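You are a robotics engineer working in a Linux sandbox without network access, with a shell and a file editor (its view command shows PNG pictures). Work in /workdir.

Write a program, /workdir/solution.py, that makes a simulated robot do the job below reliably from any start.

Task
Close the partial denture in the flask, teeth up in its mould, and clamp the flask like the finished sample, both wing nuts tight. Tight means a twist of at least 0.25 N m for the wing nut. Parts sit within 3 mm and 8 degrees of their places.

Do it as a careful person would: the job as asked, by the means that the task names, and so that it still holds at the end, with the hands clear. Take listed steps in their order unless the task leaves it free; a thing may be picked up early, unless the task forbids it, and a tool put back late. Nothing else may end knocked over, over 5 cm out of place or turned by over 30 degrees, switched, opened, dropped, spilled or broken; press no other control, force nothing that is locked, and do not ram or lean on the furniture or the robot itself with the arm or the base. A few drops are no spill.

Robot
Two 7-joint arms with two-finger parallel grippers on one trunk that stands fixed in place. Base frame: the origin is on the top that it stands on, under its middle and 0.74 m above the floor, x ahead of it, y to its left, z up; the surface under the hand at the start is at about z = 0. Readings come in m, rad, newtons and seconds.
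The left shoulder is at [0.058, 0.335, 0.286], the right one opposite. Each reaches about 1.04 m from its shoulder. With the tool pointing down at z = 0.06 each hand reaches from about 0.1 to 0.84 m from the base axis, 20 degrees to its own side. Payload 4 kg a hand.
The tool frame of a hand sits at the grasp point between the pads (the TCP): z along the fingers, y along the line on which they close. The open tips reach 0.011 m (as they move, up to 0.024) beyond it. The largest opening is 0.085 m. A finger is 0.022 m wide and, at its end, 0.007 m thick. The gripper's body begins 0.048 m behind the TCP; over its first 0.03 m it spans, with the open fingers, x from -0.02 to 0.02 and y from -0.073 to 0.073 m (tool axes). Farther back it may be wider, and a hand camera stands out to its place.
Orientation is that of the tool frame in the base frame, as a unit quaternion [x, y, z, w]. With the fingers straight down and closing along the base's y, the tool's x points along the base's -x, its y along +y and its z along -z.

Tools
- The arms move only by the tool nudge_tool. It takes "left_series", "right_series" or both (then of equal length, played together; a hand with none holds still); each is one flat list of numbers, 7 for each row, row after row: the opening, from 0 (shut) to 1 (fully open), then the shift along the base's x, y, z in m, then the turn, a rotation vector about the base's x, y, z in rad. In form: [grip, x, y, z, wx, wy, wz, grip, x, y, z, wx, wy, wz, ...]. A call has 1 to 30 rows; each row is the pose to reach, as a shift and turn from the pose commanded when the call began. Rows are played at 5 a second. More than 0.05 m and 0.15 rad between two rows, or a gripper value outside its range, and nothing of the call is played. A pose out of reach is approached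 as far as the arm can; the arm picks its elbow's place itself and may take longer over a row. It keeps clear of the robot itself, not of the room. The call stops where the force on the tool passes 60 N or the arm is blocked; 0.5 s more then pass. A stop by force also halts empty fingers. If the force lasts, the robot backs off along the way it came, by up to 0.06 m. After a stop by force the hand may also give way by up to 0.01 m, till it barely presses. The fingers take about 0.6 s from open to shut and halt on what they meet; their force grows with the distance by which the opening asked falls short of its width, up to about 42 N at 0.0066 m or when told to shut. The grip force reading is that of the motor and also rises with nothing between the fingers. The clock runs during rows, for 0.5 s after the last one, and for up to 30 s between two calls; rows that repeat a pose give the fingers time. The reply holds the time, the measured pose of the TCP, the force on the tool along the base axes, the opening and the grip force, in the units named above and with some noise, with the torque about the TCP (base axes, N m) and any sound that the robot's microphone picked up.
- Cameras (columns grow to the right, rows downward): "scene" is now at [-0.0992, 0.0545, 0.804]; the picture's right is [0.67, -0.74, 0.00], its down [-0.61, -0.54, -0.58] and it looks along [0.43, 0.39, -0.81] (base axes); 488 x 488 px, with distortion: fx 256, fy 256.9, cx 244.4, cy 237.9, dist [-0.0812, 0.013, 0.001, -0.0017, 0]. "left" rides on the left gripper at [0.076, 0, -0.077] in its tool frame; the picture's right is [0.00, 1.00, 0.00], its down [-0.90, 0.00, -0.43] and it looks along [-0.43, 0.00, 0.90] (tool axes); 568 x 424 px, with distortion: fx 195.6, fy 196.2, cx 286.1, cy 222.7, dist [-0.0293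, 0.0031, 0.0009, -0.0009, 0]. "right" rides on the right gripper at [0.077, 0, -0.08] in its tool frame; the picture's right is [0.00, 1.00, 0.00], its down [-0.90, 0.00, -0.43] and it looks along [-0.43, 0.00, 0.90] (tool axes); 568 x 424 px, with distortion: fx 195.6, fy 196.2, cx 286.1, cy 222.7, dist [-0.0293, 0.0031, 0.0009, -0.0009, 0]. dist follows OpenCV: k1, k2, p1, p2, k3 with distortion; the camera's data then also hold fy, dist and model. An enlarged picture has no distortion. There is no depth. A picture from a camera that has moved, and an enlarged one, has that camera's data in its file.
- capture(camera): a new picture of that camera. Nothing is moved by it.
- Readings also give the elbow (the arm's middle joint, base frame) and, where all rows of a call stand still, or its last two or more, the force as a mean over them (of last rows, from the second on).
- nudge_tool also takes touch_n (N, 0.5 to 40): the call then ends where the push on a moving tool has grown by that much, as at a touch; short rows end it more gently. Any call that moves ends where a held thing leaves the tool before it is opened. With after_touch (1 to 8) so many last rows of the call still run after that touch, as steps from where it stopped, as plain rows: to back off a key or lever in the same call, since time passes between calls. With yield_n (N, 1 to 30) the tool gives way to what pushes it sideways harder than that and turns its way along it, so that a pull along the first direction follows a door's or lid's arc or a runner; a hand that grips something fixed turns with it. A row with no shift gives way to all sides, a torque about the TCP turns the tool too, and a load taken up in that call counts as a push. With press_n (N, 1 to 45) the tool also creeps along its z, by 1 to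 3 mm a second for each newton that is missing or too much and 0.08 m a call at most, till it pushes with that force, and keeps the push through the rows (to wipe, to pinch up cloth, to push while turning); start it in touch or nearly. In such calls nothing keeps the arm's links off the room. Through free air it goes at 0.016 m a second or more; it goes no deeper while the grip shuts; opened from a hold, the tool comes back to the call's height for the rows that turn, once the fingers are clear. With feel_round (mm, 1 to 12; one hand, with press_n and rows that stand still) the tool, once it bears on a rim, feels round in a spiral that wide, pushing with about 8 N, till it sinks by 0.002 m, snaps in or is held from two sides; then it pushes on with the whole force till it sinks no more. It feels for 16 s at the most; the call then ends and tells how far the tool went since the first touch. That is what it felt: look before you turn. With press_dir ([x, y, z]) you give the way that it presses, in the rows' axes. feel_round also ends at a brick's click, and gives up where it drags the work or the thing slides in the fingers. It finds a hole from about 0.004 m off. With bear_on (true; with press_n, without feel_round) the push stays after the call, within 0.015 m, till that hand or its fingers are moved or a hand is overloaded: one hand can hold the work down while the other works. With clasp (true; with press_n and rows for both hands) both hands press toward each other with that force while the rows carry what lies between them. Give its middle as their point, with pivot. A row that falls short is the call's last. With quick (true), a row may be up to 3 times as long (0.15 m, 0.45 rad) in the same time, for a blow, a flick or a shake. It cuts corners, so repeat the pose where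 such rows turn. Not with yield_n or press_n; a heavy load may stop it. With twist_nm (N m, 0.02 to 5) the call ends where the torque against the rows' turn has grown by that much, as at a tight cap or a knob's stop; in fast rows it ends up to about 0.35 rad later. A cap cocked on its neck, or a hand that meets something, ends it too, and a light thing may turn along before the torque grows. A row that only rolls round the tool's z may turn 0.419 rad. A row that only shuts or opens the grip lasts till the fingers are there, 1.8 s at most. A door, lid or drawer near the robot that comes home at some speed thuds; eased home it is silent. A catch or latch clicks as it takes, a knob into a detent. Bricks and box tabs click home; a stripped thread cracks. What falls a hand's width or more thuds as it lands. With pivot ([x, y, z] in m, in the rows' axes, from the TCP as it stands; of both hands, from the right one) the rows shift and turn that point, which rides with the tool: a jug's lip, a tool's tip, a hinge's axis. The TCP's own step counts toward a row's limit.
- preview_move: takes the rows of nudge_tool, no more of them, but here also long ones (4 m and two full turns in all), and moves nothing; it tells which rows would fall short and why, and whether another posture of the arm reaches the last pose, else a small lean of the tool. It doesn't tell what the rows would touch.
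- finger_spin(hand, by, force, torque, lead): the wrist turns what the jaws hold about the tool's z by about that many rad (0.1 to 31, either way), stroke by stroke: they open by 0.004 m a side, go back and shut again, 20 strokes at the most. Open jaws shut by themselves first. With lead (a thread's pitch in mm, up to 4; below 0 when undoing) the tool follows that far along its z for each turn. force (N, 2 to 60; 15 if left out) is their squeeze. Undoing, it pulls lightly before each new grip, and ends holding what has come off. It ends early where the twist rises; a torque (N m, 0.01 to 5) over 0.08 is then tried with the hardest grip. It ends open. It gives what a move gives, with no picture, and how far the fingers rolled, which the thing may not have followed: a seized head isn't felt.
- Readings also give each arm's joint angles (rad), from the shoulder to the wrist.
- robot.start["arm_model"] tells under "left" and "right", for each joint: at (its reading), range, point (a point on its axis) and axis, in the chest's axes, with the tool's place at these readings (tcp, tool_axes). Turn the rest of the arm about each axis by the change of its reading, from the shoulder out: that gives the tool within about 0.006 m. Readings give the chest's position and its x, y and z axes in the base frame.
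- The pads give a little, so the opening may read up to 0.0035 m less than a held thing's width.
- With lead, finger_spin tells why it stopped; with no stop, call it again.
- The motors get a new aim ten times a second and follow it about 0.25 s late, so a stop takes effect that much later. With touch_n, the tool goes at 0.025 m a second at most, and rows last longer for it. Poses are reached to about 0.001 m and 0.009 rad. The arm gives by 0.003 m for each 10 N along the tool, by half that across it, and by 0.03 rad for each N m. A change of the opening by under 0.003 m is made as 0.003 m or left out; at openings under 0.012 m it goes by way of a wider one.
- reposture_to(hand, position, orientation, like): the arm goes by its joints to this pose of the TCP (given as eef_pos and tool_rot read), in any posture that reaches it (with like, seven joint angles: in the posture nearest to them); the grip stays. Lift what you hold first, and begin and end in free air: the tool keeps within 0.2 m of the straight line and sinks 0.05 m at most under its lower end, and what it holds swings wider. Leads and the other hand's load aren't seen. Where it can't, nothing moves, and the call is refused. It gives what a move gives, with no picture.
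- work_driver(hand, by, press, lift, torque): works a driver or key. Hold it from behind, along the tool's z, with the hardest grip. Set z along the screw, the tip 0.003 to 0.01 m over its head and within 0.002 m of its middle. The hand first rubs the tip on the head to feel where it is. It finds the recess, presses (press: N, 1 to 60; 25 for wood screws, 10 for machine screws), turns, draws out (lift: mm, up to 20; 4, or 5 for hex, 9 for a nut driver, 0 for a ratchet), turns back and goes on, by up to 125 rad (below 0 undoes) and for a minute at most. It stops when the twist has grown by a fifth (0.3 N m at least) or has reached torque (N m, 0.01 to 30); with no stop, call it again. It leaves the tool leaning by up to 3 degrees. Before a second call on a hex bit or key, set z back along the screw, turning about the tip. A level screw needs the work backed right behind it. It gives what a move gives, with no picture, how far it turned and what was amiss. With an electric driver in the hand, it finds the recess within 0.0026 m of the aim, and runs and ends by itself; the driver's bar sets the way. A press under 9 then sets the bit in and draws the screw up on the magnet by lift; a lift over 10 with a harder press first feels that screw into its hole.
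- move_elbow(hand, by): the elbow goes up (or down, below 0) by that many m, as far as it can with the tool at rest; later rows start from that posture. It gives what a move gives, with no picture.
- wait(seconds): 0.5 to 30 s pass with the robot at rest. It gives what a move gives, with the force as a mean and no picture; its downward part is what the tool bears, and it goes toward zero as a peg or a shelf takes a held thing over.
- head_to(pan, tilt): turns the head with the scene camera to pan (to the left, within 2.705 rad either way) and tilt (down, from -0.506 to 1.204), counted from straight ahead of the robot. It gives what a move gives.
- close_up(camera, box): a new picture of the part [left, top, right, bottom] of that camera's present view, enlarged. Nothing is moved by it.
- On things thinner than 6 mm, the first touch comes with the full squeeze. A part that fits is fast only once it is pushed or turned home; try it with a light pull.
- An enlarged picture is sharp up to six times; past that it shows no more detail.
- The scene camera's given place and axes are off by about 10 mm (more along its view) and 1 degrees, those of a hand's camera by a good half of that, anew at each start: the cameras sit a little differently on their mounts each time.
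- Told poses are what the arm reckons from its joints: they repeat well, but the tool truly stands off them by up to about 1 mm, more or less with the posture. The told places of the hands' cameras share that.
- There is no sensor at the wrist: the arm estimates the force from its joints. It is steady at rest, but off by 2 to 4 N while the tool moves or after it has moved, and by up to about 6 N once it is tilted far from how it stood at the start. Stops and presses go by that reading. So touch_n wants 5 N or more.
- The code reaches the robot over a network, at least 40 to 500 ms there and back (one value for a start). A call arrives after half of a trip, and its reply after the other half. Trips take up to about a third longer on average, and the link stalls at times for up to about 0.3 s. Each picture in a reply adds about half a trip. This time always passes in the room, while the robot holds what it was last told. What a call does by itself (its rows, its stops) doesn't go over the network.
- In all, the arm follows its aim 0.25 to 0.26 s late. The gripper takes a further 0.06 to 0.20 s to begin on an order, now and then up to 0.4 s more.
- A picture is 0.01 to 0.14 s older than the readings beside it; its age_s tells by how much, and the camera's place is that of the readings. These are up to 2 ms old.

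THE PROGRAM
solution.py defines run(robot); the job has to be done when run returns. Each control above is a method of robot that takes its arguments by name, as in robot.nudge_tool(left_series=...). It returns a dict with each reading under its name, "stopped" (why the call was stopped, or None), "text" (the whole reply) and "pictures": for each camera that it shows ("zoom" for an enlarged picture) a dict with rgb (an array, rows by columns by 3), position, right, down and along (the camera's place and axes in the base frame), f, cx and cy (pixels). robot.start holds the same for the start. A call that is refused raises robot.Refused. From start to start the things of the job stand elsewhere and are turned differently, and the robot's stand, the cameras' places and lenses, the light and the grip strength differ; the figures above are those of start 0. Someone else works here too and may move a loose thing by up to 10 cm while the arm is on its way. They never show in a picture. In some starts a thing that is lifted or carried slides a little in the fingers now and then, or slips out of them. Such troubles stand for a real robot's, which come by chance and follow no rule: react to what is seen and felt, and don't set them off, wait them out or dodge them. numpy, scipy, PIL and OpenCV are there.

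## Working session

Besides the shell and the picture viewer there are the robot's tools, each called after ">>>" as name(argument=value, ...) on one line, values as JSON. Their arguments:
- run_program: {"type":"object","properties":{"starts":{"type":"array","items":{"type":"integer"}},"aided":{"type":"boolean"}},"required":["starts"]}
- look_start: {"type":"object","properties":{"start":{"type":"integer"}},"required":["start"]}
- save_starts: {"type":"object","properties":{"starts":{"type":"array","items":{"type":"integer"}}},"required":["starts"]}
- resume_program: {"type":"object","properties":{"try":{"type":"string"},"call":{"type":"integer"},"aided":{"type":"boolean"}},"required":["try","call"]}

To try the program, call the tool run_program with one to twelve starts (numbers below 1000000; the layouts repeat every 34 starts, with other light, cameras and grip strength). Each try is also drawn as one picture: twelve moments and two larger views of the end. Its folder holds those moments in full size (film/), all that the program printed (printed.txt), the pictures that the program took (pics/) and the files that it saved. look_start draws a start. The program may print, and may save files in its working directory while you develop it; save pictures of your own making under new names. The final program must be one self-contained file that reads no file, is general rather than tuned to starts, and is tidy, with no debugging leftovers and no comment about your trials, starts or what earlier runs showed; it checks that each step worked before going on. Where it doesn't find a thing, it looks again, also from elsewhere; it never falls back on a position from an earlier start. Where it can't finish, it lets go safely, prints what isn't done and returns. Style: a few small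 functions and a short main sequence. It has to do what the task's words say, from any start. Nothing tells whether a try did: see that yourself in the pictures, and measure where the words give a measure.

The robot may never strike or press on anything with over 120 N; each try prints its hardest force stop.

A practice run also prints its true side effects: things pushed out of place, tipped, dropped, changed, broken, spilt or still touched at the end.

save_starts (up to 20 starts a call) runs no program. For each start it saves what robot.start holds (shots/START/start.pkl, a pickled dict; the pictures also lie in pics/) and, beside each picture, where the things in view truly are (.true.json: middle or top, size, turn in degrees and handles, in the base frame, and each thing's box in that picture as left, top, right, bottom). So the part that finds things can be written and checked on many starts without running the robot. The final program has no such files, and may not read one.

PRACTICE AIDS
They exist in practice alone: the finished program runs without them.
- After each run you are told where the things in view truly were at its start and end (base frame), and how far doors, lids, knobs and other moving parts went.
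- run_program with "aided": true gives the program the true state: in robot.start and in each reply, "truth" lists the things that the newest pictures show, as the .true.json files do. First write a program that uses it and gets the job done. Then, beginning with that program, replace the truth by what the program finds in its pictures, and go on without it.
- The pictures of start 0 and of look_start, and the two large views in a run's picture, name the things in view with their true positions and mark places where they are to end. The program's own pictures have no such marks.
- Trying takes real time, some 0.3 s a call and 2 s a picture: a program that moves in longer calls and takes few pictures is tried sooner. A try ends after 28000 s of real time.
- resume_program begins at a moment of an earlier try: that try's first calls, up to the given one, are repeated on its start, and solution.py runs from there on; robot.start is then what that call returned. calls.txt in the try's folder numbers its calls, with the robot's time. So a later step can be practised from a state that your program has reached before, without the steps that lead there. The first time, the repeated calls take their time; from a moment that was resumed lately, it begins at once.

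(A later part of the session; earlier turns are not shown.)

```bash
cd /workdir && cat src/d_scene.py
```

```text
# ---------------------------------------------------------------- the parts

@dataclass(eq=False)
class Rest:
    """A way in which a part usually lies on the table."""
    warmth: float = None        # log of red over blue about its middle, less that of the table
    pose: np.ndarray = field(default_factory=frame)


@dataclass(eq=False)
class Kind:
    """Each hold is the axis along which the fingers close, the point between their pads and the width there (mm).

    The first hold is the one with which the part is put in its place.
    """
    name: str
    shape: Shape
    holds: list
    rests: list
    seat: float = 0.0           # the height of its foot over that of the part that it goes onto
    hover: float = 0.0          # how high over its seat it is lined up
    telltale: Shape = None      # the edges that tell one end from the other


@cache
def stack(count):
    by_stud = [(X, (x, 0, 63), 8) for x in (-58, 58)]
    return Kind("clamp", Shape(stack_faces(count), 1.3), by_stud, [Rest(None if count else 0.1)])


def by_walls(z):
    return [(Y, (0, 0, z), 56), (X, (0, 0, z), 78), *[(Y, (x, 0, z + 4), 56) for x in (-21, 21)],
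            *[(X, (0, y, z + 4), 78) for y in (-11, 11)]]


X, Y, Z = range(3)
STUDS = (-0.058, 0.058)
TIGHT = 0.5     # N m; twice what is asked, as the readings are noisy
DENTURE_SHAPE = Shape(denture_faces(), 0.5)
SAMPLE = Kind("finished sample", Shape(stack_faces(7), 1.3), [], [Rest(0.66)])
LOWER = Kind("lower flask half", Shape(lower_faces(), 0.9), by_walls(12), [Rest(0.58)], 0.012, 0.008,
             Shape(mould_faces(), 0.5))
DENTURE = Kind("denture", DENTURE_SHAPE, [(Y, (6, 0, 13), 10), (X, (0, 0, 8), 36), (Z, (4, 0, 7.5), 15)], [Rest(0.48)],
               0.0183, 0.009, DENTURE_SHAPE)
RING = Kind("flask ring", Shape(ring_faces(), 0.9), by_walls(11), [Rest(0.15)], 0.022, 0.014)
LID = Kind("flask lid", Shape(lid_faces(), 0.7), by_walls(12), [Rest(1.28)], 0.018, 0.01)
BAR = Kind("pressure bar", Shape(bar_faces(), 0.8), [(Y, (x, 0, 7), 22) for x in (0, -40, 40)], [Rest(0.33)], 0.067, 0.034)
NUT = Kind("wing nut", Shape(nut_faces(), 0.5),
           [(Y, (0, 0, 10), 17), (X, (0, 0, 16.5), 40), (Z, (0, 0, 9), 18)],
           [Rest(0.25), Rest(0.17, frame((0, 0.0105, 0.0085), (np.pi / 2, 0, 0)))], 0.0175, 0.015)
ON_TABLE = (0.01, 0.01, 0.0002, 0.002, 0.002, 0.2)


def resting(shape, turn):
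    """The pose of a shape that is so turned and touches the table."""
    pose = frame(turn=turn)
    return raised(pose, max(0, -apply(pose, shape.points)[:, 2].min()))


def attitude(shape, pose):
    """The shape laid squarely on the table, with the same side up as it has at this pose."""
    axis = np.abs(pose[2, :3]).argmax()
    up = np.eye(3)[axis] * np.sign(pose[2, axis])
    return resting(shape, np.cross(up, (0, 0, np.pi / 2)) + (np.pi * (up[2] < 0), 0, 0))


@dataclass(eq=False)
class Part:
    kind: Kind
    base: "Part" = None         # the part that it goes onto
    offset: float = 0.0         # where along that part
    pose: np.ndarray = None
    seen: bool = False          # whether it is believed to be at that pose
    lead: float = 0.0           # how much better that pose has fitted than the one half a turn round
    former: list = field(default_factory=list)      # poses from which it had to be moved to another spot
    failed: list = field(default_factory=list)      # poses of the tool at which it could not be taken
    seated: bool = False
    slack: float = 12 * np.pi   # of a nut on its stud: the angle still to turn until it meets the bar
    twists: list = field(default_factory=list)      # felt while it was tightened

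    @property
    def points(self):
        return apply(self.pose, self.kind.shape.points)

    @property
    def mesh(self):
        return apply(self.pose, self.kind.shape.triangles)

    @property
    def seat(self):
        return self.base.pose @ frame((self.offset, 0, self.kind.seat))

    @property
    def tight(self):
        return sum(self.twists[-2:]) > 2 * TIGHT or sum(self.twists[-5:]) > 5 * 0.75 * TIGHT

    @property
    def seats(self):
        turns = {NUT: (np.pi / 2, -np.pi / 2), DENTURE: (0,)}.get(self.kind, (0, np.pi))
        return [self.seat @ flat(0, 0, turn) for turn in turns]


# ---------------------------------------------------------------- the map of the table

CELL, CORNER, CELLS = 0.003, np.array([-0.6, -1.2]), (540, 800)
LEVELS = (0.005, 0.012, 0.02, 0.03, 0.045, 0.06, 0.08, 0.1, 0.12, 0.15, 0.17)
UNSEEN = 0.18       # the height taken for what no view looks past
TALL = 0.3          # and for whatever may stand beyond the table
POSTS = (((0, 0), 1.0), ((0.06, 0.33), 0.35), ((0.06, -0.33), 0.35))


def cells(points):
    index = np.clip(np.round((points[..., :2] - CORNER) / CELL).astype(int), 0, np.array(CELLS) - 1)
    return index[..., 0], index[..., 1]


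def grown(grid, by):
    size = 2 * round(by / CELL) + 1
    return cv2.dilate(grid, cv2.getStructuringElement(cv2.MORPH_ELLIPSE, (size, size)))


def painted(mesh, grid=None, corner=CORNER):
    """A grid that holds the height of these triangles over each cell."""
    grid = np.zeros(CELLS, np.float32) if grid is None else grid
    for triangle in mesh[np.argsort(mesh[:, :, 2].max(1))]:
        corners = np.round((triangle[:, 1::-1] - corner[::-1]) / CELL * 16).astype(np.int32)
        cv2.fillConvexPoly(grid, corners, float(triangle[:, 2].max()), shift=4)
    return grid


def tints(view):
    """Each pixel's blue over red, its green over both and its brightness, as logs; and whether it is smooth there."""
    red, green, blue = np.log(view.image + 4).transpose(2, 0, 1)
    return (np.dstack([blue - red, green - (red + blue) / 2, blue]),
            cv2.morphologyEx(blue, cv2.MORPH_GRADIENT, np.ones((3, 3))) < 0.1)


def table_blue(views):
    """The table is the bluest of the large plain things: how blue it is in one camera's views."""
    plain = [tint[smooth & (np.abs(tint[..., 1]) < 0.1) & (tint[..., 2] > 4), 0][::20] for tint, smooth in map(tints, views)]
    return np.percentile(np.concatenate(plain), 80)


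def bare_table(view, blue):
    """Which pixels show the bare table, and how warm its colour is."""
    tint, smooth = tints(view)
    bluish = (np.abs(tint[..., 0] - blue) < 0.18) & (np.abs(tint[..., 1]) < 0.1) & (tint[..., 2] > 4)
    if bluish.mean() < 0.02:
        return np.zeros(smooth.shape, np.uint8), -blue
    usual = np.median(tint[bluish], axis=0)
    off = cv2.GaussianBlur(tint, (0, 0), 1) - usual
    bare = smooth & (np.abs(off[..., 0]) < 0.14) & (np.abs(off[..., 1]) < 0.04) & (off[..., 2] > -0.6)
    _, patches = cv2.connectedComponents(cv2.morphologyEx(bare.astype(np.uint8), cv2.MORPH_OPEN, np.ones((7, 7))))
    bright = np.bincount(patches.ravel(), off[..., 2].ravel() + 0.3) > 0
    return (bright[patches] & (patches > 0)).astype(np.uint8), -usual[0]


def carve(views):
    """For each cell, the lowest height through which some view shows the bare table."""
    heights = np.full(CELLS, UNSEEN, np.float32)
    i, j = np.ogrid[:CELLS[0], :CELLS[1]]
    blues = {arm: table_blue([view for view in views if view.arm is arm]) for arm in {view.arm for view in views}}
    for view in views:
        view.bare, view.warmth = bare_table(view, blues[view.arm])
        lens = np.array([[view.f, 0, view.centre[0]], [0, view.f, view.centre[1]], [0, 0, 1]]) @ inv(view.camera)[:3]
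        for z in LEVELS:
            m = lens @ np.array([[0, CELL, CORNER[0]], [CELL, 0, CORNER[1]], [0, 0, z], [0, 0, 1]])
            free = cv2.warpPerspective(view.bare, m, CELLS[::-1], flags=cv2.INTER_NEAREST | cv2.WARP_INVERSE_MAP)
            heights[(free > 0) & (m[2, 0] * j + m[2, 1] * i + m[2, 2] > 0) & (heights > z)] = z
    return np.where(heights > LEVELS[0], heights, 0)


def post_gap(points):
    """How near these points come to the robot's mast and to the columns of its arms."""
    return min(np.where(points[..., 2] < top, norm(points[..., :2] - place, axis=-1), 1).min() for place, top in POSTS) - 0.046


def obstacles(heights, parts):
    """From the carved map: the table's top, and safe heights for all that is on it except these parts."""
    table = np.zeros(CELLS, np.uint8)
    cv2.fillConvexPoly(table, cv2.convexHull(cv2.findNonZero((heights == 0).astype(np.uint8))), 1)
    known = grown((painted(np.concatenate([part.mesh for part in parts])) > 0).astype(np.uint8), 0.015) > 0
    posts = np.zeros(CELLS, np.uint8)
    posts[cells(np.array([place for place, _ in POSTS]))] = 1
    posts = grown(posts, 0.06) > 0
    result = np.minimum(0.7 * (CELL * cv2.distanceTransform(1 - table, cv2.DIST_L2, 5) - 0.05), UNSEEN).clip(0)
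    count, labels = cv2.connectedComponents(((heights > 0) & (grown(1 - table, 0.021) == 0)).astype(np.uint8))
    for blob in (labels == label for label in range(1, count)):
        if blob.sum() > 12 and known[blob].mean() < 0.6:
            unknown = heights * (blob & ~known & ~posts)
            if not posts[blob].any():   # it may be wider at the top than at the foot
                unknown = grown((unknown > 0) * unknown.max(), 0.15 * unknown.max())
            result = np.maximum(result, unknown)
    return grown(1 - table, 0.03) == 0, result


# ---------------------------------------------------------------- finding the parts

@cache
def stencils(kind, rest):
    """For each heading, a filter that answers to the part's outline with bare table round it."""
    result = []
    for yaw in np.radians(np.arange(0, 180 if upright(rest.pose) else 360, 10)):
        mesh = apply(flat(0, 0, yaw) @ rest.pose, kind.shape.triangles)
        half = round(np.abs(mesh[..., :2]).max() / CELL) + 6
        height = painted(mesh, np.zeros((2 * half + 1,) * 2, np.float32), np.full(2, -half * CELL))
        core, whole = height > 0.15 * height.max(), binary_fill_holes(height).astype(np.uint8)
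        rim = grown(whole, 0.012) - grown(whole, 0.006)
        result.append((yaw, (core / core.sum() - rim / rim.sum()).astype(np.float32)))
    return result


def likely_places(occupied, wanted, kind, rest):
    """Where the map shows something with the outline of such a part, and how clearly."""
    yaws, filters = zip(*stencils(kind, rest))
    answers = np.array([cv2.filter2D(occupied, -1, f) for f in filters])
    best = answers.max(0) * wanted
    for _ in range(8):
        i, j = np.unravel_index(best.argmax(), CELLS)
        if best[i, j] > 0.4:
            yield flat(*(CORNER + CELL * np.array([i, j])), yaws[answers[:, i, j].argmax()]), best[i, j]
        cv2.circle(best, (int(j), int(i)), 8, 0, -1)


def clearness(view, place, radius):
    """How good a view is of this place: near, steep, and with bare table to be seen round it."""
    if not view.shows(view.pixels(place), 15):
        return 0
    pixels = view.pixels(np.c_[circle(radius) + place[:2], np.zeros(20)])
    bare = view.bare[tuple(pixels[view.shows(pixels)].round().astype(int).T[::-1])].sum() / 20
    return bare ** 2 * view.camera[2, 3] / norm(view.camera[:3, 3] - place) ** 2


def warmth(view, kind, pose):
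    a, b = 0.55 * kind.shape.points.max(0)[:2]
    height = 0.012 if kind.name == "clamp" else 0.7 * kind.shape.points[:, 2].max()
    middle = np.array([(x * a, y * b, height) for x, y in product(np.linspace(-1, 1, 7), repeat=2)])
    red, _, blue = np.log(sample(view.image, view.pixels(apply(pose, middle))[None])[0] + 4).T
    return np.mean(red - blue) - view.warmth


def examine(views, kind, rest, place):
    """Fits a part to the clearest views of a place; the score is for its edges and its colour."""
    radius = norm(kind.shape.points[:, :2], axis=1).max()
    clear = np.array([clearness(view, place[:3, 3], radius + 0.008) for view in views])
    views = [views[i] for i in np.argsort(-clear)[:2] if clear[i] >= 0.3 * clear.max()]
    turns = np.radians((-8, 0, 8) if radius > 0.03 else range(-40, 41, 10))
    starts = [place @ flat(0, 0, turn + flip) @ rest.pose for turn in turns for flip in (0, np.pi)]
    fits = [search(view, kind.shape, starts, 0.007, (0.01, 0.01, 0.0001, 0.0005, 0.0005, 0.2), keep=2) for view in views]
    off = 0 if rest.warmth is None else min(abs(warmth(v, kind, f.pose) - rest.warmth) for v, f in zip(views, fits))
    return Fit(max(fits, key=lambda f: f.score).pose, np.mean([f.score for f in fits]) - 0.6 * max(0, off - 0.15))


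def area(kind, pose):
    """The cells on and closely round a part."""
    grid = np.zeros(CELLS, np.uint8)
    i, j = cells(apply(pose, kind.shape.points))
    cv2.fillConvexPoly(grid, cv2.convexHull(np.c_[j, i].astype(np.int32)), 1)
    return grown(grid, 0.003) > 0


def identify(views, heights, missing, known):
    """Gives each missing part the place that fits it best among those that no other part has."""
    occupied, free = (heights > 0).astype(np.float32), np.ones(CELLS, bool)
    for part in known:
        free &= ~area(part.kind, part.pose)
    found = [(outline + f.score, kind, rest, f.pose)
             for kind in {part.kind for part in missing} for rest in kind.rests
             for place, outline in likely_places(occupied, free, kind, rest)
             for f in [examine(views, kind, rest, place)] if f.score > 0.4 and outline + f.score > 1.27]
    for _, kind, rest, pose in sorted(found, key=lambda entry: -entry[0]):
        part = next((part for part in missing if part.kind is kind and not part.seen), None)
        if part and free[area(kind, pose)].mean() > 0.7:
            part.pose, part.seen, part.lead = levelled(pose @ inv(rest.pose)) @ rest.pose, True, 0.0
            free &= ~area(kind, pose)


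# ---------------------------------------------------------------- finding a part that may lie anyhow

WAYS = 12       # the directions of edges that are told apart


def new_edges(view, known):
    """For each direction, how far (m) each pixel is from an edge that the known things do not explain."""
    doubled, strength = slopes(view.image)
    angle = np.arctan2(doubled[..., 1], doubled[..., 0]) / 2
    edges = cv2.Canny(*[(10 * np.sqrt(strength) * f(angle)).astype(np.int16) for f in (np.cos, np.sin)], 30, 55, L2gradient=True)
    meshes = [thing.mesh for thing in known]
    for i, thing in enumerate(known):
        shape, cover = thing.kind.shape, meshes[:i] + meshes[i + 1:]
        pose = fit(view, shape, thing.pose, (0.001, 0.001, 0.0002, 0.002, 0.002, 0.02), cover).pose
        for pixel in view.pixels(apply(pose, shape.points[visible_edges(view, shape, pose, cover, 5000)])):
            cv2.circle(edges, pixel.round().astype(int).tolist(), 2, 0, -1)
    return np.array([cv2.distanceTransform(((edges == 0) | (np.cos(2 * (angle - way)) < 0.85)).astype(np.uint8), cv2.DIST_L2, 3)
                     for way in np.arange(WAYS) * np.pi / WAYS]) * view.camera[2, 3] / view.f


def nearness(view, shape, index, poses, reach):
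    """For each of some poses that are much alike, how near the given edge points come to new edges."""
    points, pose = shape.points[index], poses[len(poses) // 2]
    _, normals = edge_normals(view, apply(pose, points), shape.tangents[index] @ pose[:3, :3].T)
    ways = np.round(np.arctan2(normals[:, 1], normals[:, 0]) * WAYS / np.pi).astype(int) % WAYS
    pixels = np.clip(view.pixels(points @ poses[:, :3, :3].transpose(0, 2, 1) + poses[:, None, :3, 3]) + 0.5, 0, view.size - 1)
    return 1 / (1 + (view.gaps[ways, pixels[..., 1].astype(int), pixels[..., 0].astype(int)] / reach) ** 2)


def best_pose(views, shape, poses, reach, indices):
    scores = np.hstack([nearness(view, shape, index, poses, reach) for view, index in zip(views, indices)]).mean(1)
    return Fit(poses[scores.argmax()], scores.max())


def some_edges(views, shape, pose, most):
    return [index[::len(index) // most + 1] for index in (facing_edges(view, shape, pose) for view in views)]


def landings(views, shape, places, support, dice):
    """For many attitudes, most of them near to square, the best place at which to lie on what is there."""
    middle, points = shape.points.mean(0), shape.points[::len(shape.points) // 150]
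    sides = np.array([(0, 0, 0), (2, 0, 0), (1, 0, 0), (-1, 0, 0), (0, 1, 0), (0, -1, 0)]) * np.pi / 2
    for side in dice.choice(sides, 1500, p=(0.3, 0.2, 0.17, 0.17, 0.08, 0.08)):
        tilt = dice.normal(size=3) * dice.choice((0, 0.12, 0.4), 3) * (1, 1, 0)
        turn = flat(0, 0, dice.uniform(0, 2 * np.pi)) @ frame(turn=tilt) @ frame(turn=side) @ frame(-middle)
        poses, body = np.tile(turn, (len(places), 1, 1)), apply(turn, points)
        poses[:, :3, 3] += np.c_[places, (support[cells(places[:, None] + body[:, :2])] - body[:, 2]).max(1)]
        yield best_pose(views, shape, poses, 0.003, some_edges(views, shape, poses[len(poses) // 2], 40))


def climb(views, shape, pose, reach, indices, dice):
    """The best of many poses near this one."""
    middle = shape.points.mean(0)
    radius = norm(shape.points - middle, axis=1).mean()
    for spread in reach * np.array([1.5, 1, 0.6, 0.4]):
        steps, noise = np.tile(np.eye(4), (120, 1, 1)), dice.normal(size=(119, 6)) * (dice.random((119, 6)) < 0.6) * spread
        steps[1:, :3, 3], steps[1:, :3, :3] = noise[:, :3], Rot.from_rotvec(noise[:, 3:] / radius).as_matrix()
        found = best_pose(views, shape, pose @ frame(middle) @ steps @ frame(-middle), reach, indices)
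        pose = found.pose
    return found


def distinct(shape, fits, count):
    """The best fits, no two of them alike."""
    kept, corners = [], shape.points[::len(shape.points) // 8]
    for found in sorted(fits, key=lambda f: -f.score):
        if len(kept) < count and all(np.abs(apply(found.pose, corners) - apply(f.pose, corners)).max() > 0.004 for f in kept):
            kept.append(found)
    return kept


def find_anyhow(views, shape, places, known):
    """The pose, at one of the places and on top of the known things, that explains most of the new edges."""
    dice, cover, middle = np.random.default_rng(0), [thing.mesh for thing in known], shape.points.mean(0)
    for view in views:
        view.gaps = new_edges(view, known)

    def settle(pose):
        for reach in (0.002, 0.0012, 0.0007):
            pose = climb(views, shape, pose, reach, [visible_edges(view, shape, pose, cover, 200) for view in views], dice).pose
        near = np.hstack([nearness(view, shape, visible_edges(view, shape, pose, cover, 5000), pose[None], 0.0007)[0]
                          for view in views])
        new = (near - 0.25).sum() / sum(len(facing_edges(view, shape, frame(pose[:3, 3]))) for view in views)
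        return Fit(pose, new + np.mean([fit(view, shape, pose, np.repeat((0.002, 0.03), 3), cover).score for view in views]))

    support = cv2.erode(painted(np.concatenate(cover)), np.ones((3, 3))) if cover else np.zeros(CELLS)
    fits = list(landings(views, shape, places, support, dice))
    for count, reach in ((200, 0.003), (60, 0.002)):
        fits = [climb(views, shape, f.pose, reach, some_edges(views, shape, f.pose, 80), dice) for f in distinct(shape, fits, count)]
    best = max((settle(f.pose) for f in distinct(shape, fits, 12)), key=lambda f: f.score)
    twins = [best.pose @ frame(middle, np.pi * axis) @ frame(-middle) for axis in np.eye(3)]
    return max([best, *map(settle, twins)], key=lambda f: f.score)
```

```bash
cd /workdir && cat src/b_vision.py src/c_arm.py
```

```text
# ---------------------------------------------------------------- fitting shapes to pictures

class View:
    """An enlarged picture of a hand camera, with the pose and the opening of its hand."""

    def __init__(self, arm, picture):
        self.arm, self.tool, self.width = arm, arm.pose, arm.width
        self.f, self.centre = picture["f"], np.array([picture["cx"], picture["cy"]])
        axes = Rot.from_matrix(np.c_[picture["right"], picture["down"], picture["along"]])
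        self.mount = inv(self.tool) @ frame(picture["position"], axes.as_rotvec())
        self.rgb, self.size = picture["rgb"], np.array(picture["rgb"].shape[1::-1])

    @property
    @lru_cache(maxsize=6)
    def image(self):
        return cv2.GaussianBlur(self.rgb.astype(np.float32), (0, 0), 0.8)

    @property
    def camera(self):
        return self.tool @ changed(self.mount, self.arm.mount_error)

    def pixels(self, points):
        seen = apply(inv(self.camera), points)
        return self.centre + self.f * seen[..., :2] / np.maximum(seen[..., 2:], 1e-3)

    def shows(self, pixels, border=0):
        return ((pixels >= border) & (pixels <= self.size - 1 - border)).all(-1)

    def fingers(self):
        return apply(self.tool, finger_triangles(self.width))


def sample(image, pixels):
    return cv2.remap(image, pixels.astype(np.float32), None, cv2.INTER_LINEAR, borderMode=cv2.BORDER_REPLICATE)


def hidden(eye, points, mesh):
    """Which of the points the triangles hide from the eye."""
    a, b, c = (mesh - eye).transpose(1, 0, 2)
    normal = np.cross(b - a, c - a)
    offset = (normal * a).sum(1)
    a, b, c, normal, offset = (v[offset < 0] for v in (a, b, c, normal, offset))
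    rays = unit(points - eye)
    i, j = np.nonzero((rays @ np.cross(a, b).T <= 0) & (rays @ np.cross(b, c).T <= 0) & (rays @ np.cross(c, a).T <= 0))
    result = np.zeros(len(points), bool)
    result[i[offset[j] / (rays[i] * normal[j]).sum(1) < norm(points[i] - eye, axis=1) - 0.0012]] = True
    return result


def facing_edges(view, shape, pose):
    """Indices of the shape's edge points that show as edges in the view unless something hides them."""
    sight = unit(apply(inv(pose), view.camera[:3, 3]) - shape.points)
    left, right, along = (np.einsum("ij,ij->i", sight, v) for v in (shape.left, shape.right, shape.tangents))
    return np.nonzero((((left > 0) != (right > 0)) | (shape.sharp & (left > 0))) & (np.abs(along) < 0.95))[0]


def visible_edges(view, shape, pose, cover=(), most=1200):
    index = facing_edges(view, shape, pose)
    index = index[view.shows(view.pixels(apply(pose, shape.points[index])), 4)]
    index = index[::len(index) // most + 1]
    mesh = np.concatenate([apply(pose, shape.triangles), view.fingers(), *cover])
    return index[~hidden(view.camera[:3, 3], apply(pose, shape.points[index]), mesh)]


def edge_normals(view, points, tangents):
    pixels = view.pixels(points)
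    return pixels, unit(view.pixels(points + 1e-4 * tangents) - pixels)[:, ::-1] * (1, -1)


def match_edges(view, points, tangents, reach):
    """Looks across each edge point for an edge in the picture: its normal, pixel and weight."""
    pixels, normals = edge_normals(view, points, tangents)
    spread = max(0.9, reach * view.f / np.median(norm(points - view.camera[:3, 3], axis=1)))
    step = max(0.5, spread / 8)
    offsets = np.arange(-int(2.5 * spread / step) - 2, int(2.5 * spread / step) + 3) * step
    lines = pixels[:, None] + normals[:, None] * offsets[:, None]
    profile = sum(sample(view.image, lines + k * normals[:, None, ::-1] * (1, -1)) for k in (-1.5, 0, 1.5)) / 3
    slope = norm(profile[:, 2:] - profile[:, :-2], axis=2) / (2 * step * np.sqrt(profile[:, 1:-1].mean(2) / 100 + 0.2))
    a, b, c = slope[:, :-2], slope[:, 1:-1], slope[:, 2:]
    at = offsets[2:-2] + step * np.clip(0.5 * (a - c) / np.minimum(a - 2 * b + c, -1e-6), -0.5, 0.5)
    weight = ((b >= a) & (b > c)) * b ** 2 / (b ** 2 + 36) * np.exp(-0.5 * (at / spread) ** 2)
    best = np.arange(len(points)), weight.argmax(1)
    return normals, pixels + normals * at[best][:, None], weight[best]


def misfit(view, points, normals, targets):
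    """How far the points lie off their matched edges (m), and the direction in which that grows."""
    camera = view.camera
    rays = np.c_[(targets - view.centre) / view.f, np.ones(len(targets))]
    across = unit(np.c_[normals, -(normals * rays[:, :2]).sum(1)]) @ camera[:3, :3].T
    return ((points - camera[:3, 3]) * across).sum(1), across


@dataclass
class Fit:
    pose: np.ndarray
    score: float


def fit(view, shape, start, leeway, cover=(), axes=np.eye(4)):
    """Refines a pose; leeway is how far it may be off in shift and turn along the given axes."""
    prior = np.kron(np.eye(2), axes[:3, :3].T) / np.array(leeway)[:, None]
    pose = start
    for turn, reach in enumerate((1.5, 1, 0.7, 0.5, 0.35, 0.25, 0.2)):
        if turn % 3 == 0:
            index = visible_edges(view, shape, pose, cover)
        if len(index) < 25:
            return Fit(start, 0.0)
        points = apply(pose, shape.points[index])
        normals, targets, weights = match_edges(view, points, shape.tangents[index] @ pose[:3, :3].T, reach / 1000)
        off, across = misfit(view, points, normals, targets)
        trust = np.sqrt(weights * 100 / len(index)) / max(0.0002, reach / 2000)
        rows = np.vstack([np.c_[across, np.cross(points - pose[:3, 3], across)] * trust[:, None], prior])
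        pose = changed(pose, np.linalg.lstsq(rows, np.r_[-off * trust, prior @ change(pose, start)], rcond=None)[0])
    return Fit(pose, weights.mean())


def slopes(image):
    """Each pixel's edge as a vector of twice its angle, and its squared strength against the brightness."""
    gx, gy = (cv2.Sobel(image, cv2.CV_32F, *order) / 8 for order in ((1, 0), (0, 1)))
    xx, yy, xy = (gx * gx).sum(2), (gy * gy).sum(2), (gx * gy).sum(2)
    return np.dstack([xx - yy, 2 * xy]) / (xx + yy + 1e-6)[..., None], (xx + yy) / (image.mean(2) / 100 + 0.2)


def edge_field(view, blur):
    """The picture's edges as vectors of twice their angle, smoothed over so many pixels."""
    doubled, strength = slopes(cv2.GaussianBlur(view.image, (0, 0), max(0.3, blur / 2)))
    weight = strength / (strength + 30 / (1 + blur / 2) ** 2)
    return cv2.GaussianBlur(doubled * weight[..., None], (0, 0), max(0.5, blur / 2))


def agreement(view, edges, points, tangents, shifts):
    """For each shift of the edge points, how well they agree with the picture's edge field."""
    _, n = edge_normals(view, points, tangents)
    doubled = np.c_[n[:, 0] ** 2 - n[:, 1] ** 2, 2 * n[:, 0] * n[:, 1]]
    return (sample(edges, view.pixels(points + shifts[:, None])) * doubled).sum(2).mean(1)


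def level_shifts(span, step):
    line = np.arange(-round(span / step), round(span / step) + 1) * step
    return np.array([(x, y, 0) for x in line for y in line])


def search(view, shape, starts, span, leeway, cover=(), axes=np.eye(4), keep=3):
    """The best fit near any of the starts, each of which may be off by span on the level."""
    step = max(0.0008, span / 9)
    edges = edge_field(view, step * view.f / norm(starts[0][:3, 3] - view.camera[:3, 3]))
    shifts, found = level_shifts(span, step), []
    for start in starts:
        index = visible_edges(view, shape, start, cover, most=260)
        if len(index) >= 15:
            scores = agreement(view, edges, apply(start, shape.points[index]),
                               shape.tangents[index] @ start[:3, :3].T, shifts)
            found.append(Fit(shifted(start, shifts[scores.argmax()]), scores.max()))
    found.sort(key=lambda f: -f.score)
    fits = [fit(view, shape, f.pose, leeway, cover, axes) for f in found[:keep]]
    return max(fits, key=lambda f: f.score, default=Fit(starts[0], 0.0))


def find_mount(arm, views):
    """Works out how the camera truly sits on the hand, from pictures of the finger pads."""
    pads = [(view, apply(view.tool, points), tangents @ view.tool[:3, :3].T)
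            for view in views for points, tangents in [pad_edges(view.width)]]
    view, points, tangents = pads[0]
    arm.mount_error, edges = np.zeros(6), edge_field(view, 5)
    shifts = np.array([level_shifts(0.021, 0.001) + (0, 0, z) for z in np.arange(-9, 10) * 0.003])
    scores = [agreement(view, edges, points, tangents, -layer @ view.tool[:3, :3].T) for layer in shifts]
    arm.mount_error[:3] = shifts.reshape(-1, 3)[np.argmax(scores)]
    for reach in (1, 1, 0.7, 0.5, 0.4, 0.3, 0.2, 0.2, 0.15, 0.15):
        rows, gaps, found = [25 * np.eye(6)[3:]], [-25 * arm.mount_error[3:]], []
        for view, points, tangents in pads:
            normals, targets, weights = match_edges(view, points, tangents, reach / 1000)
            off, across = misfit(view, points, normals, targets)
            trust = 1000 * np.sqrt(weights / np.hypot(1, off / 0.0001))
            axes, lever = view.tool[:3, :3], points - view.camera[:3, 3]
            rows.append(trust[:, None] * np.c_[across @ axes, np.cross(lever, across) @ axes])
            gaps.append(off * trust)
            found.append(weights.mean())
        arm.mount_error += np.linalg.lstsq(np.vstack(rows), np.concatenate(gaps), rcond=None)[0]
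    return np.mean(found)


# ---------------------------------------------------------------- the arms

UPPER_ARM, FOREARM, HAND = 0.421, 0.314, 0.309      # the hand reaches from the wrist's centre to the TCP
WIDEST = 0.085


def between(a, b, step, swing):
    """Poses on the straight way from a to b, b included."""
    by = change(a, b)
    count = int(max(norm(by[:3]) / step, norm(by[3:]) / swing)) + 1
    return [changed(a, by * i / count) for i in range(1, count + 1)]


class Arm:
    def __init__(self, robot, name):
        self.robot, self.name, self.readings = robot, name, robot.start
        self.model = {key: np.array(value) for key, value in robot.start["arm_model"][name].items()}
        self.chest = frame(robot.start["chest position"])
        self.column = self.model["point"][0, :2]
        self.side = np.sign(self.column[1])
        self.opening, self.mount_error, self.calibrated = WIDEST, np.zeros(6), False
        self.load = self.grip = None

    def call(self, control, **arguments):
        try:
            reply = getattr(self.robot, control)(**arguments)
        except self.robot.Refused as refusal:
            raise Trouble(f"{control} was refused ({refusal})") from refusal
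        if f"{self.name}_width" in reply:
            self.readings = reply
        return reply

    def read(self, what):
        return self.readings[f"{self.name}_{what}"]

    @property
    def pose(self):
        return frame(self.read("eef_pos"), Rot.from_quat(self.read("tool_rot")).as_rotvec())

    @property
    def width(self):
        return self.read("width")

    @property
    def joints(self):
        return np.array(self.read("joint angles"))

    @property
    def twist(self):
        return self.wound(self.pose, self.joints)

    def wound(self, pose, joints):
        """The tool's twist, not wrapped but counted as the last joint counts."""
        near = -self.side * joints[6]
        return near + wrap(self.polar(pose)[3] - near)

    def series(self, steps):
        return {f"{self.name}_series": [float(v) for step in steps for v in (self.opening / WIDEST, *step)]}

    def nudge(self, steps, **options):
        """Plays one call's rows and tells whether it was stopped; raises Trouble if the load is lost."""
        stopped = self.call("nudge_tool", **self.series(steps), **options)["stopped"]
        if self.load and self.width < self.grip.width - 0.005:
            part, self.load = self.load, None
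            part.pose, part.seen = self.pose @ inv(self.grip.pose), False
            raise Trouble(f"the {part.kind.name} slipped out of the fingers")
        return stopped

    def play(self, poses, **options):
        start = self.pose
        for i in range(0, len(poses), 20):
            if self.nudge([change(start, pose) for pose in poses[i:i + 20]], **options):
                return True
            start = poses[i:i + 20][-1]
        return False

    def follow(self, poses, **options):
        """Goes through the poses, and raises Trouble unless it arrives."""
        stopped = self.play(poses + poses[-1:], **options)
        gap = change(self.pose, poses[-1])
        if stopped or norm(gap[:3]) > 0.005 or norm(gap[3:]) > 0.04:
            raise (Blocked if stopped else Trouble)(f"the {self.name} hand was held up on its way")

    def move(self, goal, step=0.03, **options):
        self.follow(between(self.pose, goal, step, 0.12), **options)

    def settle(self, goal):
        for _ in range(2):
            gap = change(self.pose, goal)
            if norm(gap[:3]) > 0.0004 or norm(gap[3:]) > 0.008:
                self.move(goal)

    def sink(self, depth, touch=6, step=0.003):
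        """Goes straight down, until it touches something at the latest."""
        return self.play(between(self.pose, raised(self.pose, -depth), step, 1), touch_n=touch)

    def roll(self, angle, rise=0.0, rest=0, **options):
        """Turns the tool, which points down, about its own axis."""
        count = int(abs(angle) / 0.41) + 1
        shares = np.minimum(np.arange(1, count + rest + 1) / count, 1)
        return self.nudge(shares[:, None] * (0, 0, rise, 0, 0, angle), **options)

    def jaws(self, opening):
        self.opening = min(opening, WIDEST)
        self.nudge(np.zeros((2, 6)))

    def picture(self, box):
        return View(self, self.call("close_up", camera=self.name, box=[float(v) for v in box])["pictures"]["zoom"])

    def look(self, points, margin=12):
        """An enlarged picture of the place where these points are."""
        whole = self.robot.start["pictures"][self.name]
        axes = np.array([whole["right"], whole["down"], whole["along"]])
        then = frame(self.robot.start[f"{self.name}_eef_pos"],
                     Rot.from_quat(self.robot.start[f"{self.name}_tool_rot"]).as_rotvec())
        seen = (apply(then, apply(inv(self.pose), points) - self.mount_error[:3]) - whole["position"]) @ axes.T
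        size = np.array(whole["rgb"].shape[1::-1])
        pixels = np.clip((whole["cx"], whole["cy"]) + whole["f"] * seen[:, :2] / np.maximum(seen[:, 2:], 0.01), 0, size)
        half = size * min(0.5, max(1 / 12, *((np.ptp(pixels, axis=0) / 2 + margin) / size)))
        middle = np.clip((pixels.min(0) + pixels.max(0)) / 2, half, size - half)
        return self.picture(np.r_[middle - half, middle + half])

    def calibrate(self):
        views = []
        for opening in (0.05, 0.02):
            self.jaws(opening)
            views.append(self.look(apply(self.pose, pad_edges(opening)[0]), margin=30))
        self.jaws(WIDEST)
        self.calibrated = find_mount(self, views) > 0.5

    def polar(self, pose):
        """The wrist's radius and bearing about the column, the TCP's height, the tool's twist and lean."""
        x, y = apply(pose, (0, 0, -HAND))[:2] - self.column
        bearing = np.arctan2(y, x)
        return np.array([np.hypot(x, y), bearing, pose[2, 3], wrap(heading(pose) - bearing - np.pi), leaning(pose)])

    def pose_at(self, radius, bearing, height, twist, lean):
        turn = down((0, 0, 0), bearing + np.pi + twist, lean)
        x, y = self.column + radius * np.array([np.cos(bearing), np.sin(bearing)]) + HAND * turn[:2, 2]
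        return shifted(turn, (x, y, height))

    def station(self, degrees, radius=0.35, twist=90):
        """A pose high over the table, for looking round or for waiting."""
        return self.pose_at(radius, self.side * np.radians(degrees), 0.33, self.side * np.radians(twist), 0)

    def posture(self, pose):
        """The joint angles for this pose with the elbow at its highest."""
        x, y, z = apply(inv(self.chest) @ pose, (0, 0, -HAND)) - (*self.column, 0)
        reach, bearing = norm((x, y, z)), np.arctan2(y, x)
        upper, fore = (np.arccos(z / reach) + sign * np.arccos(min(1, (reach ** 2 + a ** 2 - b ** 2) / (2 * reach * a)))
                       for sign, a, b in ((-1, UPPER_ARM, FOREARM), (1, FOREARM, UPPER_ARM)))
        m = frame(turn=(0, -fore, 0)) @ flat(0, 0, -bearing) @ pose @ HALF_TURN
        return np.array([-self.side * bearing, upper, 0, fore - upper, self.side * np.arctan2(m[1, 2], m[0, 2]),
                         np.arccos(np.clip(m[2, 2], -1, 1)), self.side * np.arctan2(m[2, 1], -m[2, 0])])

    def foresee(self, joints, path):
        """Joint angles and elbow heights along a path, for the least motion of the joints."""
        model, result = self.model, []
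        tool = frame(model["tcp"], Rot.from_matrix(model["tool_axes"].T).as_rotvec())
        for pose in path:
            for _ in range(2):
                turns = Rot.from_rotvec(model["axis"] * (joints - model["at"])[:, None]).as_matrix()
                link, points, axes = self.chest.copy(), np.zeros((7, 3)), np.zeros((7, 3))
                for i, (turn, point) in enumerate(zip(turns, model["point"])):
                    points[i], axes[i] = apply(link, point), link[:3, :3] @ model["axis"][i]
                    link[:3] = np.c_[link[:3, :3] @ turn, apply(link, point - turn @ point)]
                jacobian = np.c_[np.cross(axes, (link @ tool)[:3, 3] - points), axes]
                joints = joints + jacobian @ np.linalg.solve(jacobian.T @ jacobian + 1e-4 * np.eye(6), change(link @ tool, pose))
            result.append(np.r_[joints, points[3, 2]])
        return np.array(result)

    def raise_elbow(self):
        """Brings the elbow back up if it has swung out to a side."""
        _, bearing, _, _, lean = self.polar(self.pose)
        if abs(lean) < 0.15 and abs((self.read("elbow")[:2] - self.column) @ (-np.sin(bearing), np.cos(bearing))) > 0.14:
            self.call("move_elbow", hand=self.name, by=0.3)

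    def reaches(self, *paths):
        """Whether the arm can follow these paths one after the other."""
        steps = [np.zeros(6)]
        for pose in (path[i] for path in paths for i in np.unique(np.linspace(0, len(path) - 1, 15).astype(int))):
            step = change(self.pose, pose)
            axis = unit(step[3:])
            step[3:] += 2 * np.pi * axis * round((steps[-1][3:] - step[3:]) @ axis / (2 * np.pi))
            steps.append(step)
        try:
            return "every row is in reach" in self.robot.preview_move(**self.series(steps[1:]))["text"]
        except self.robot.Refused:
            return False
```

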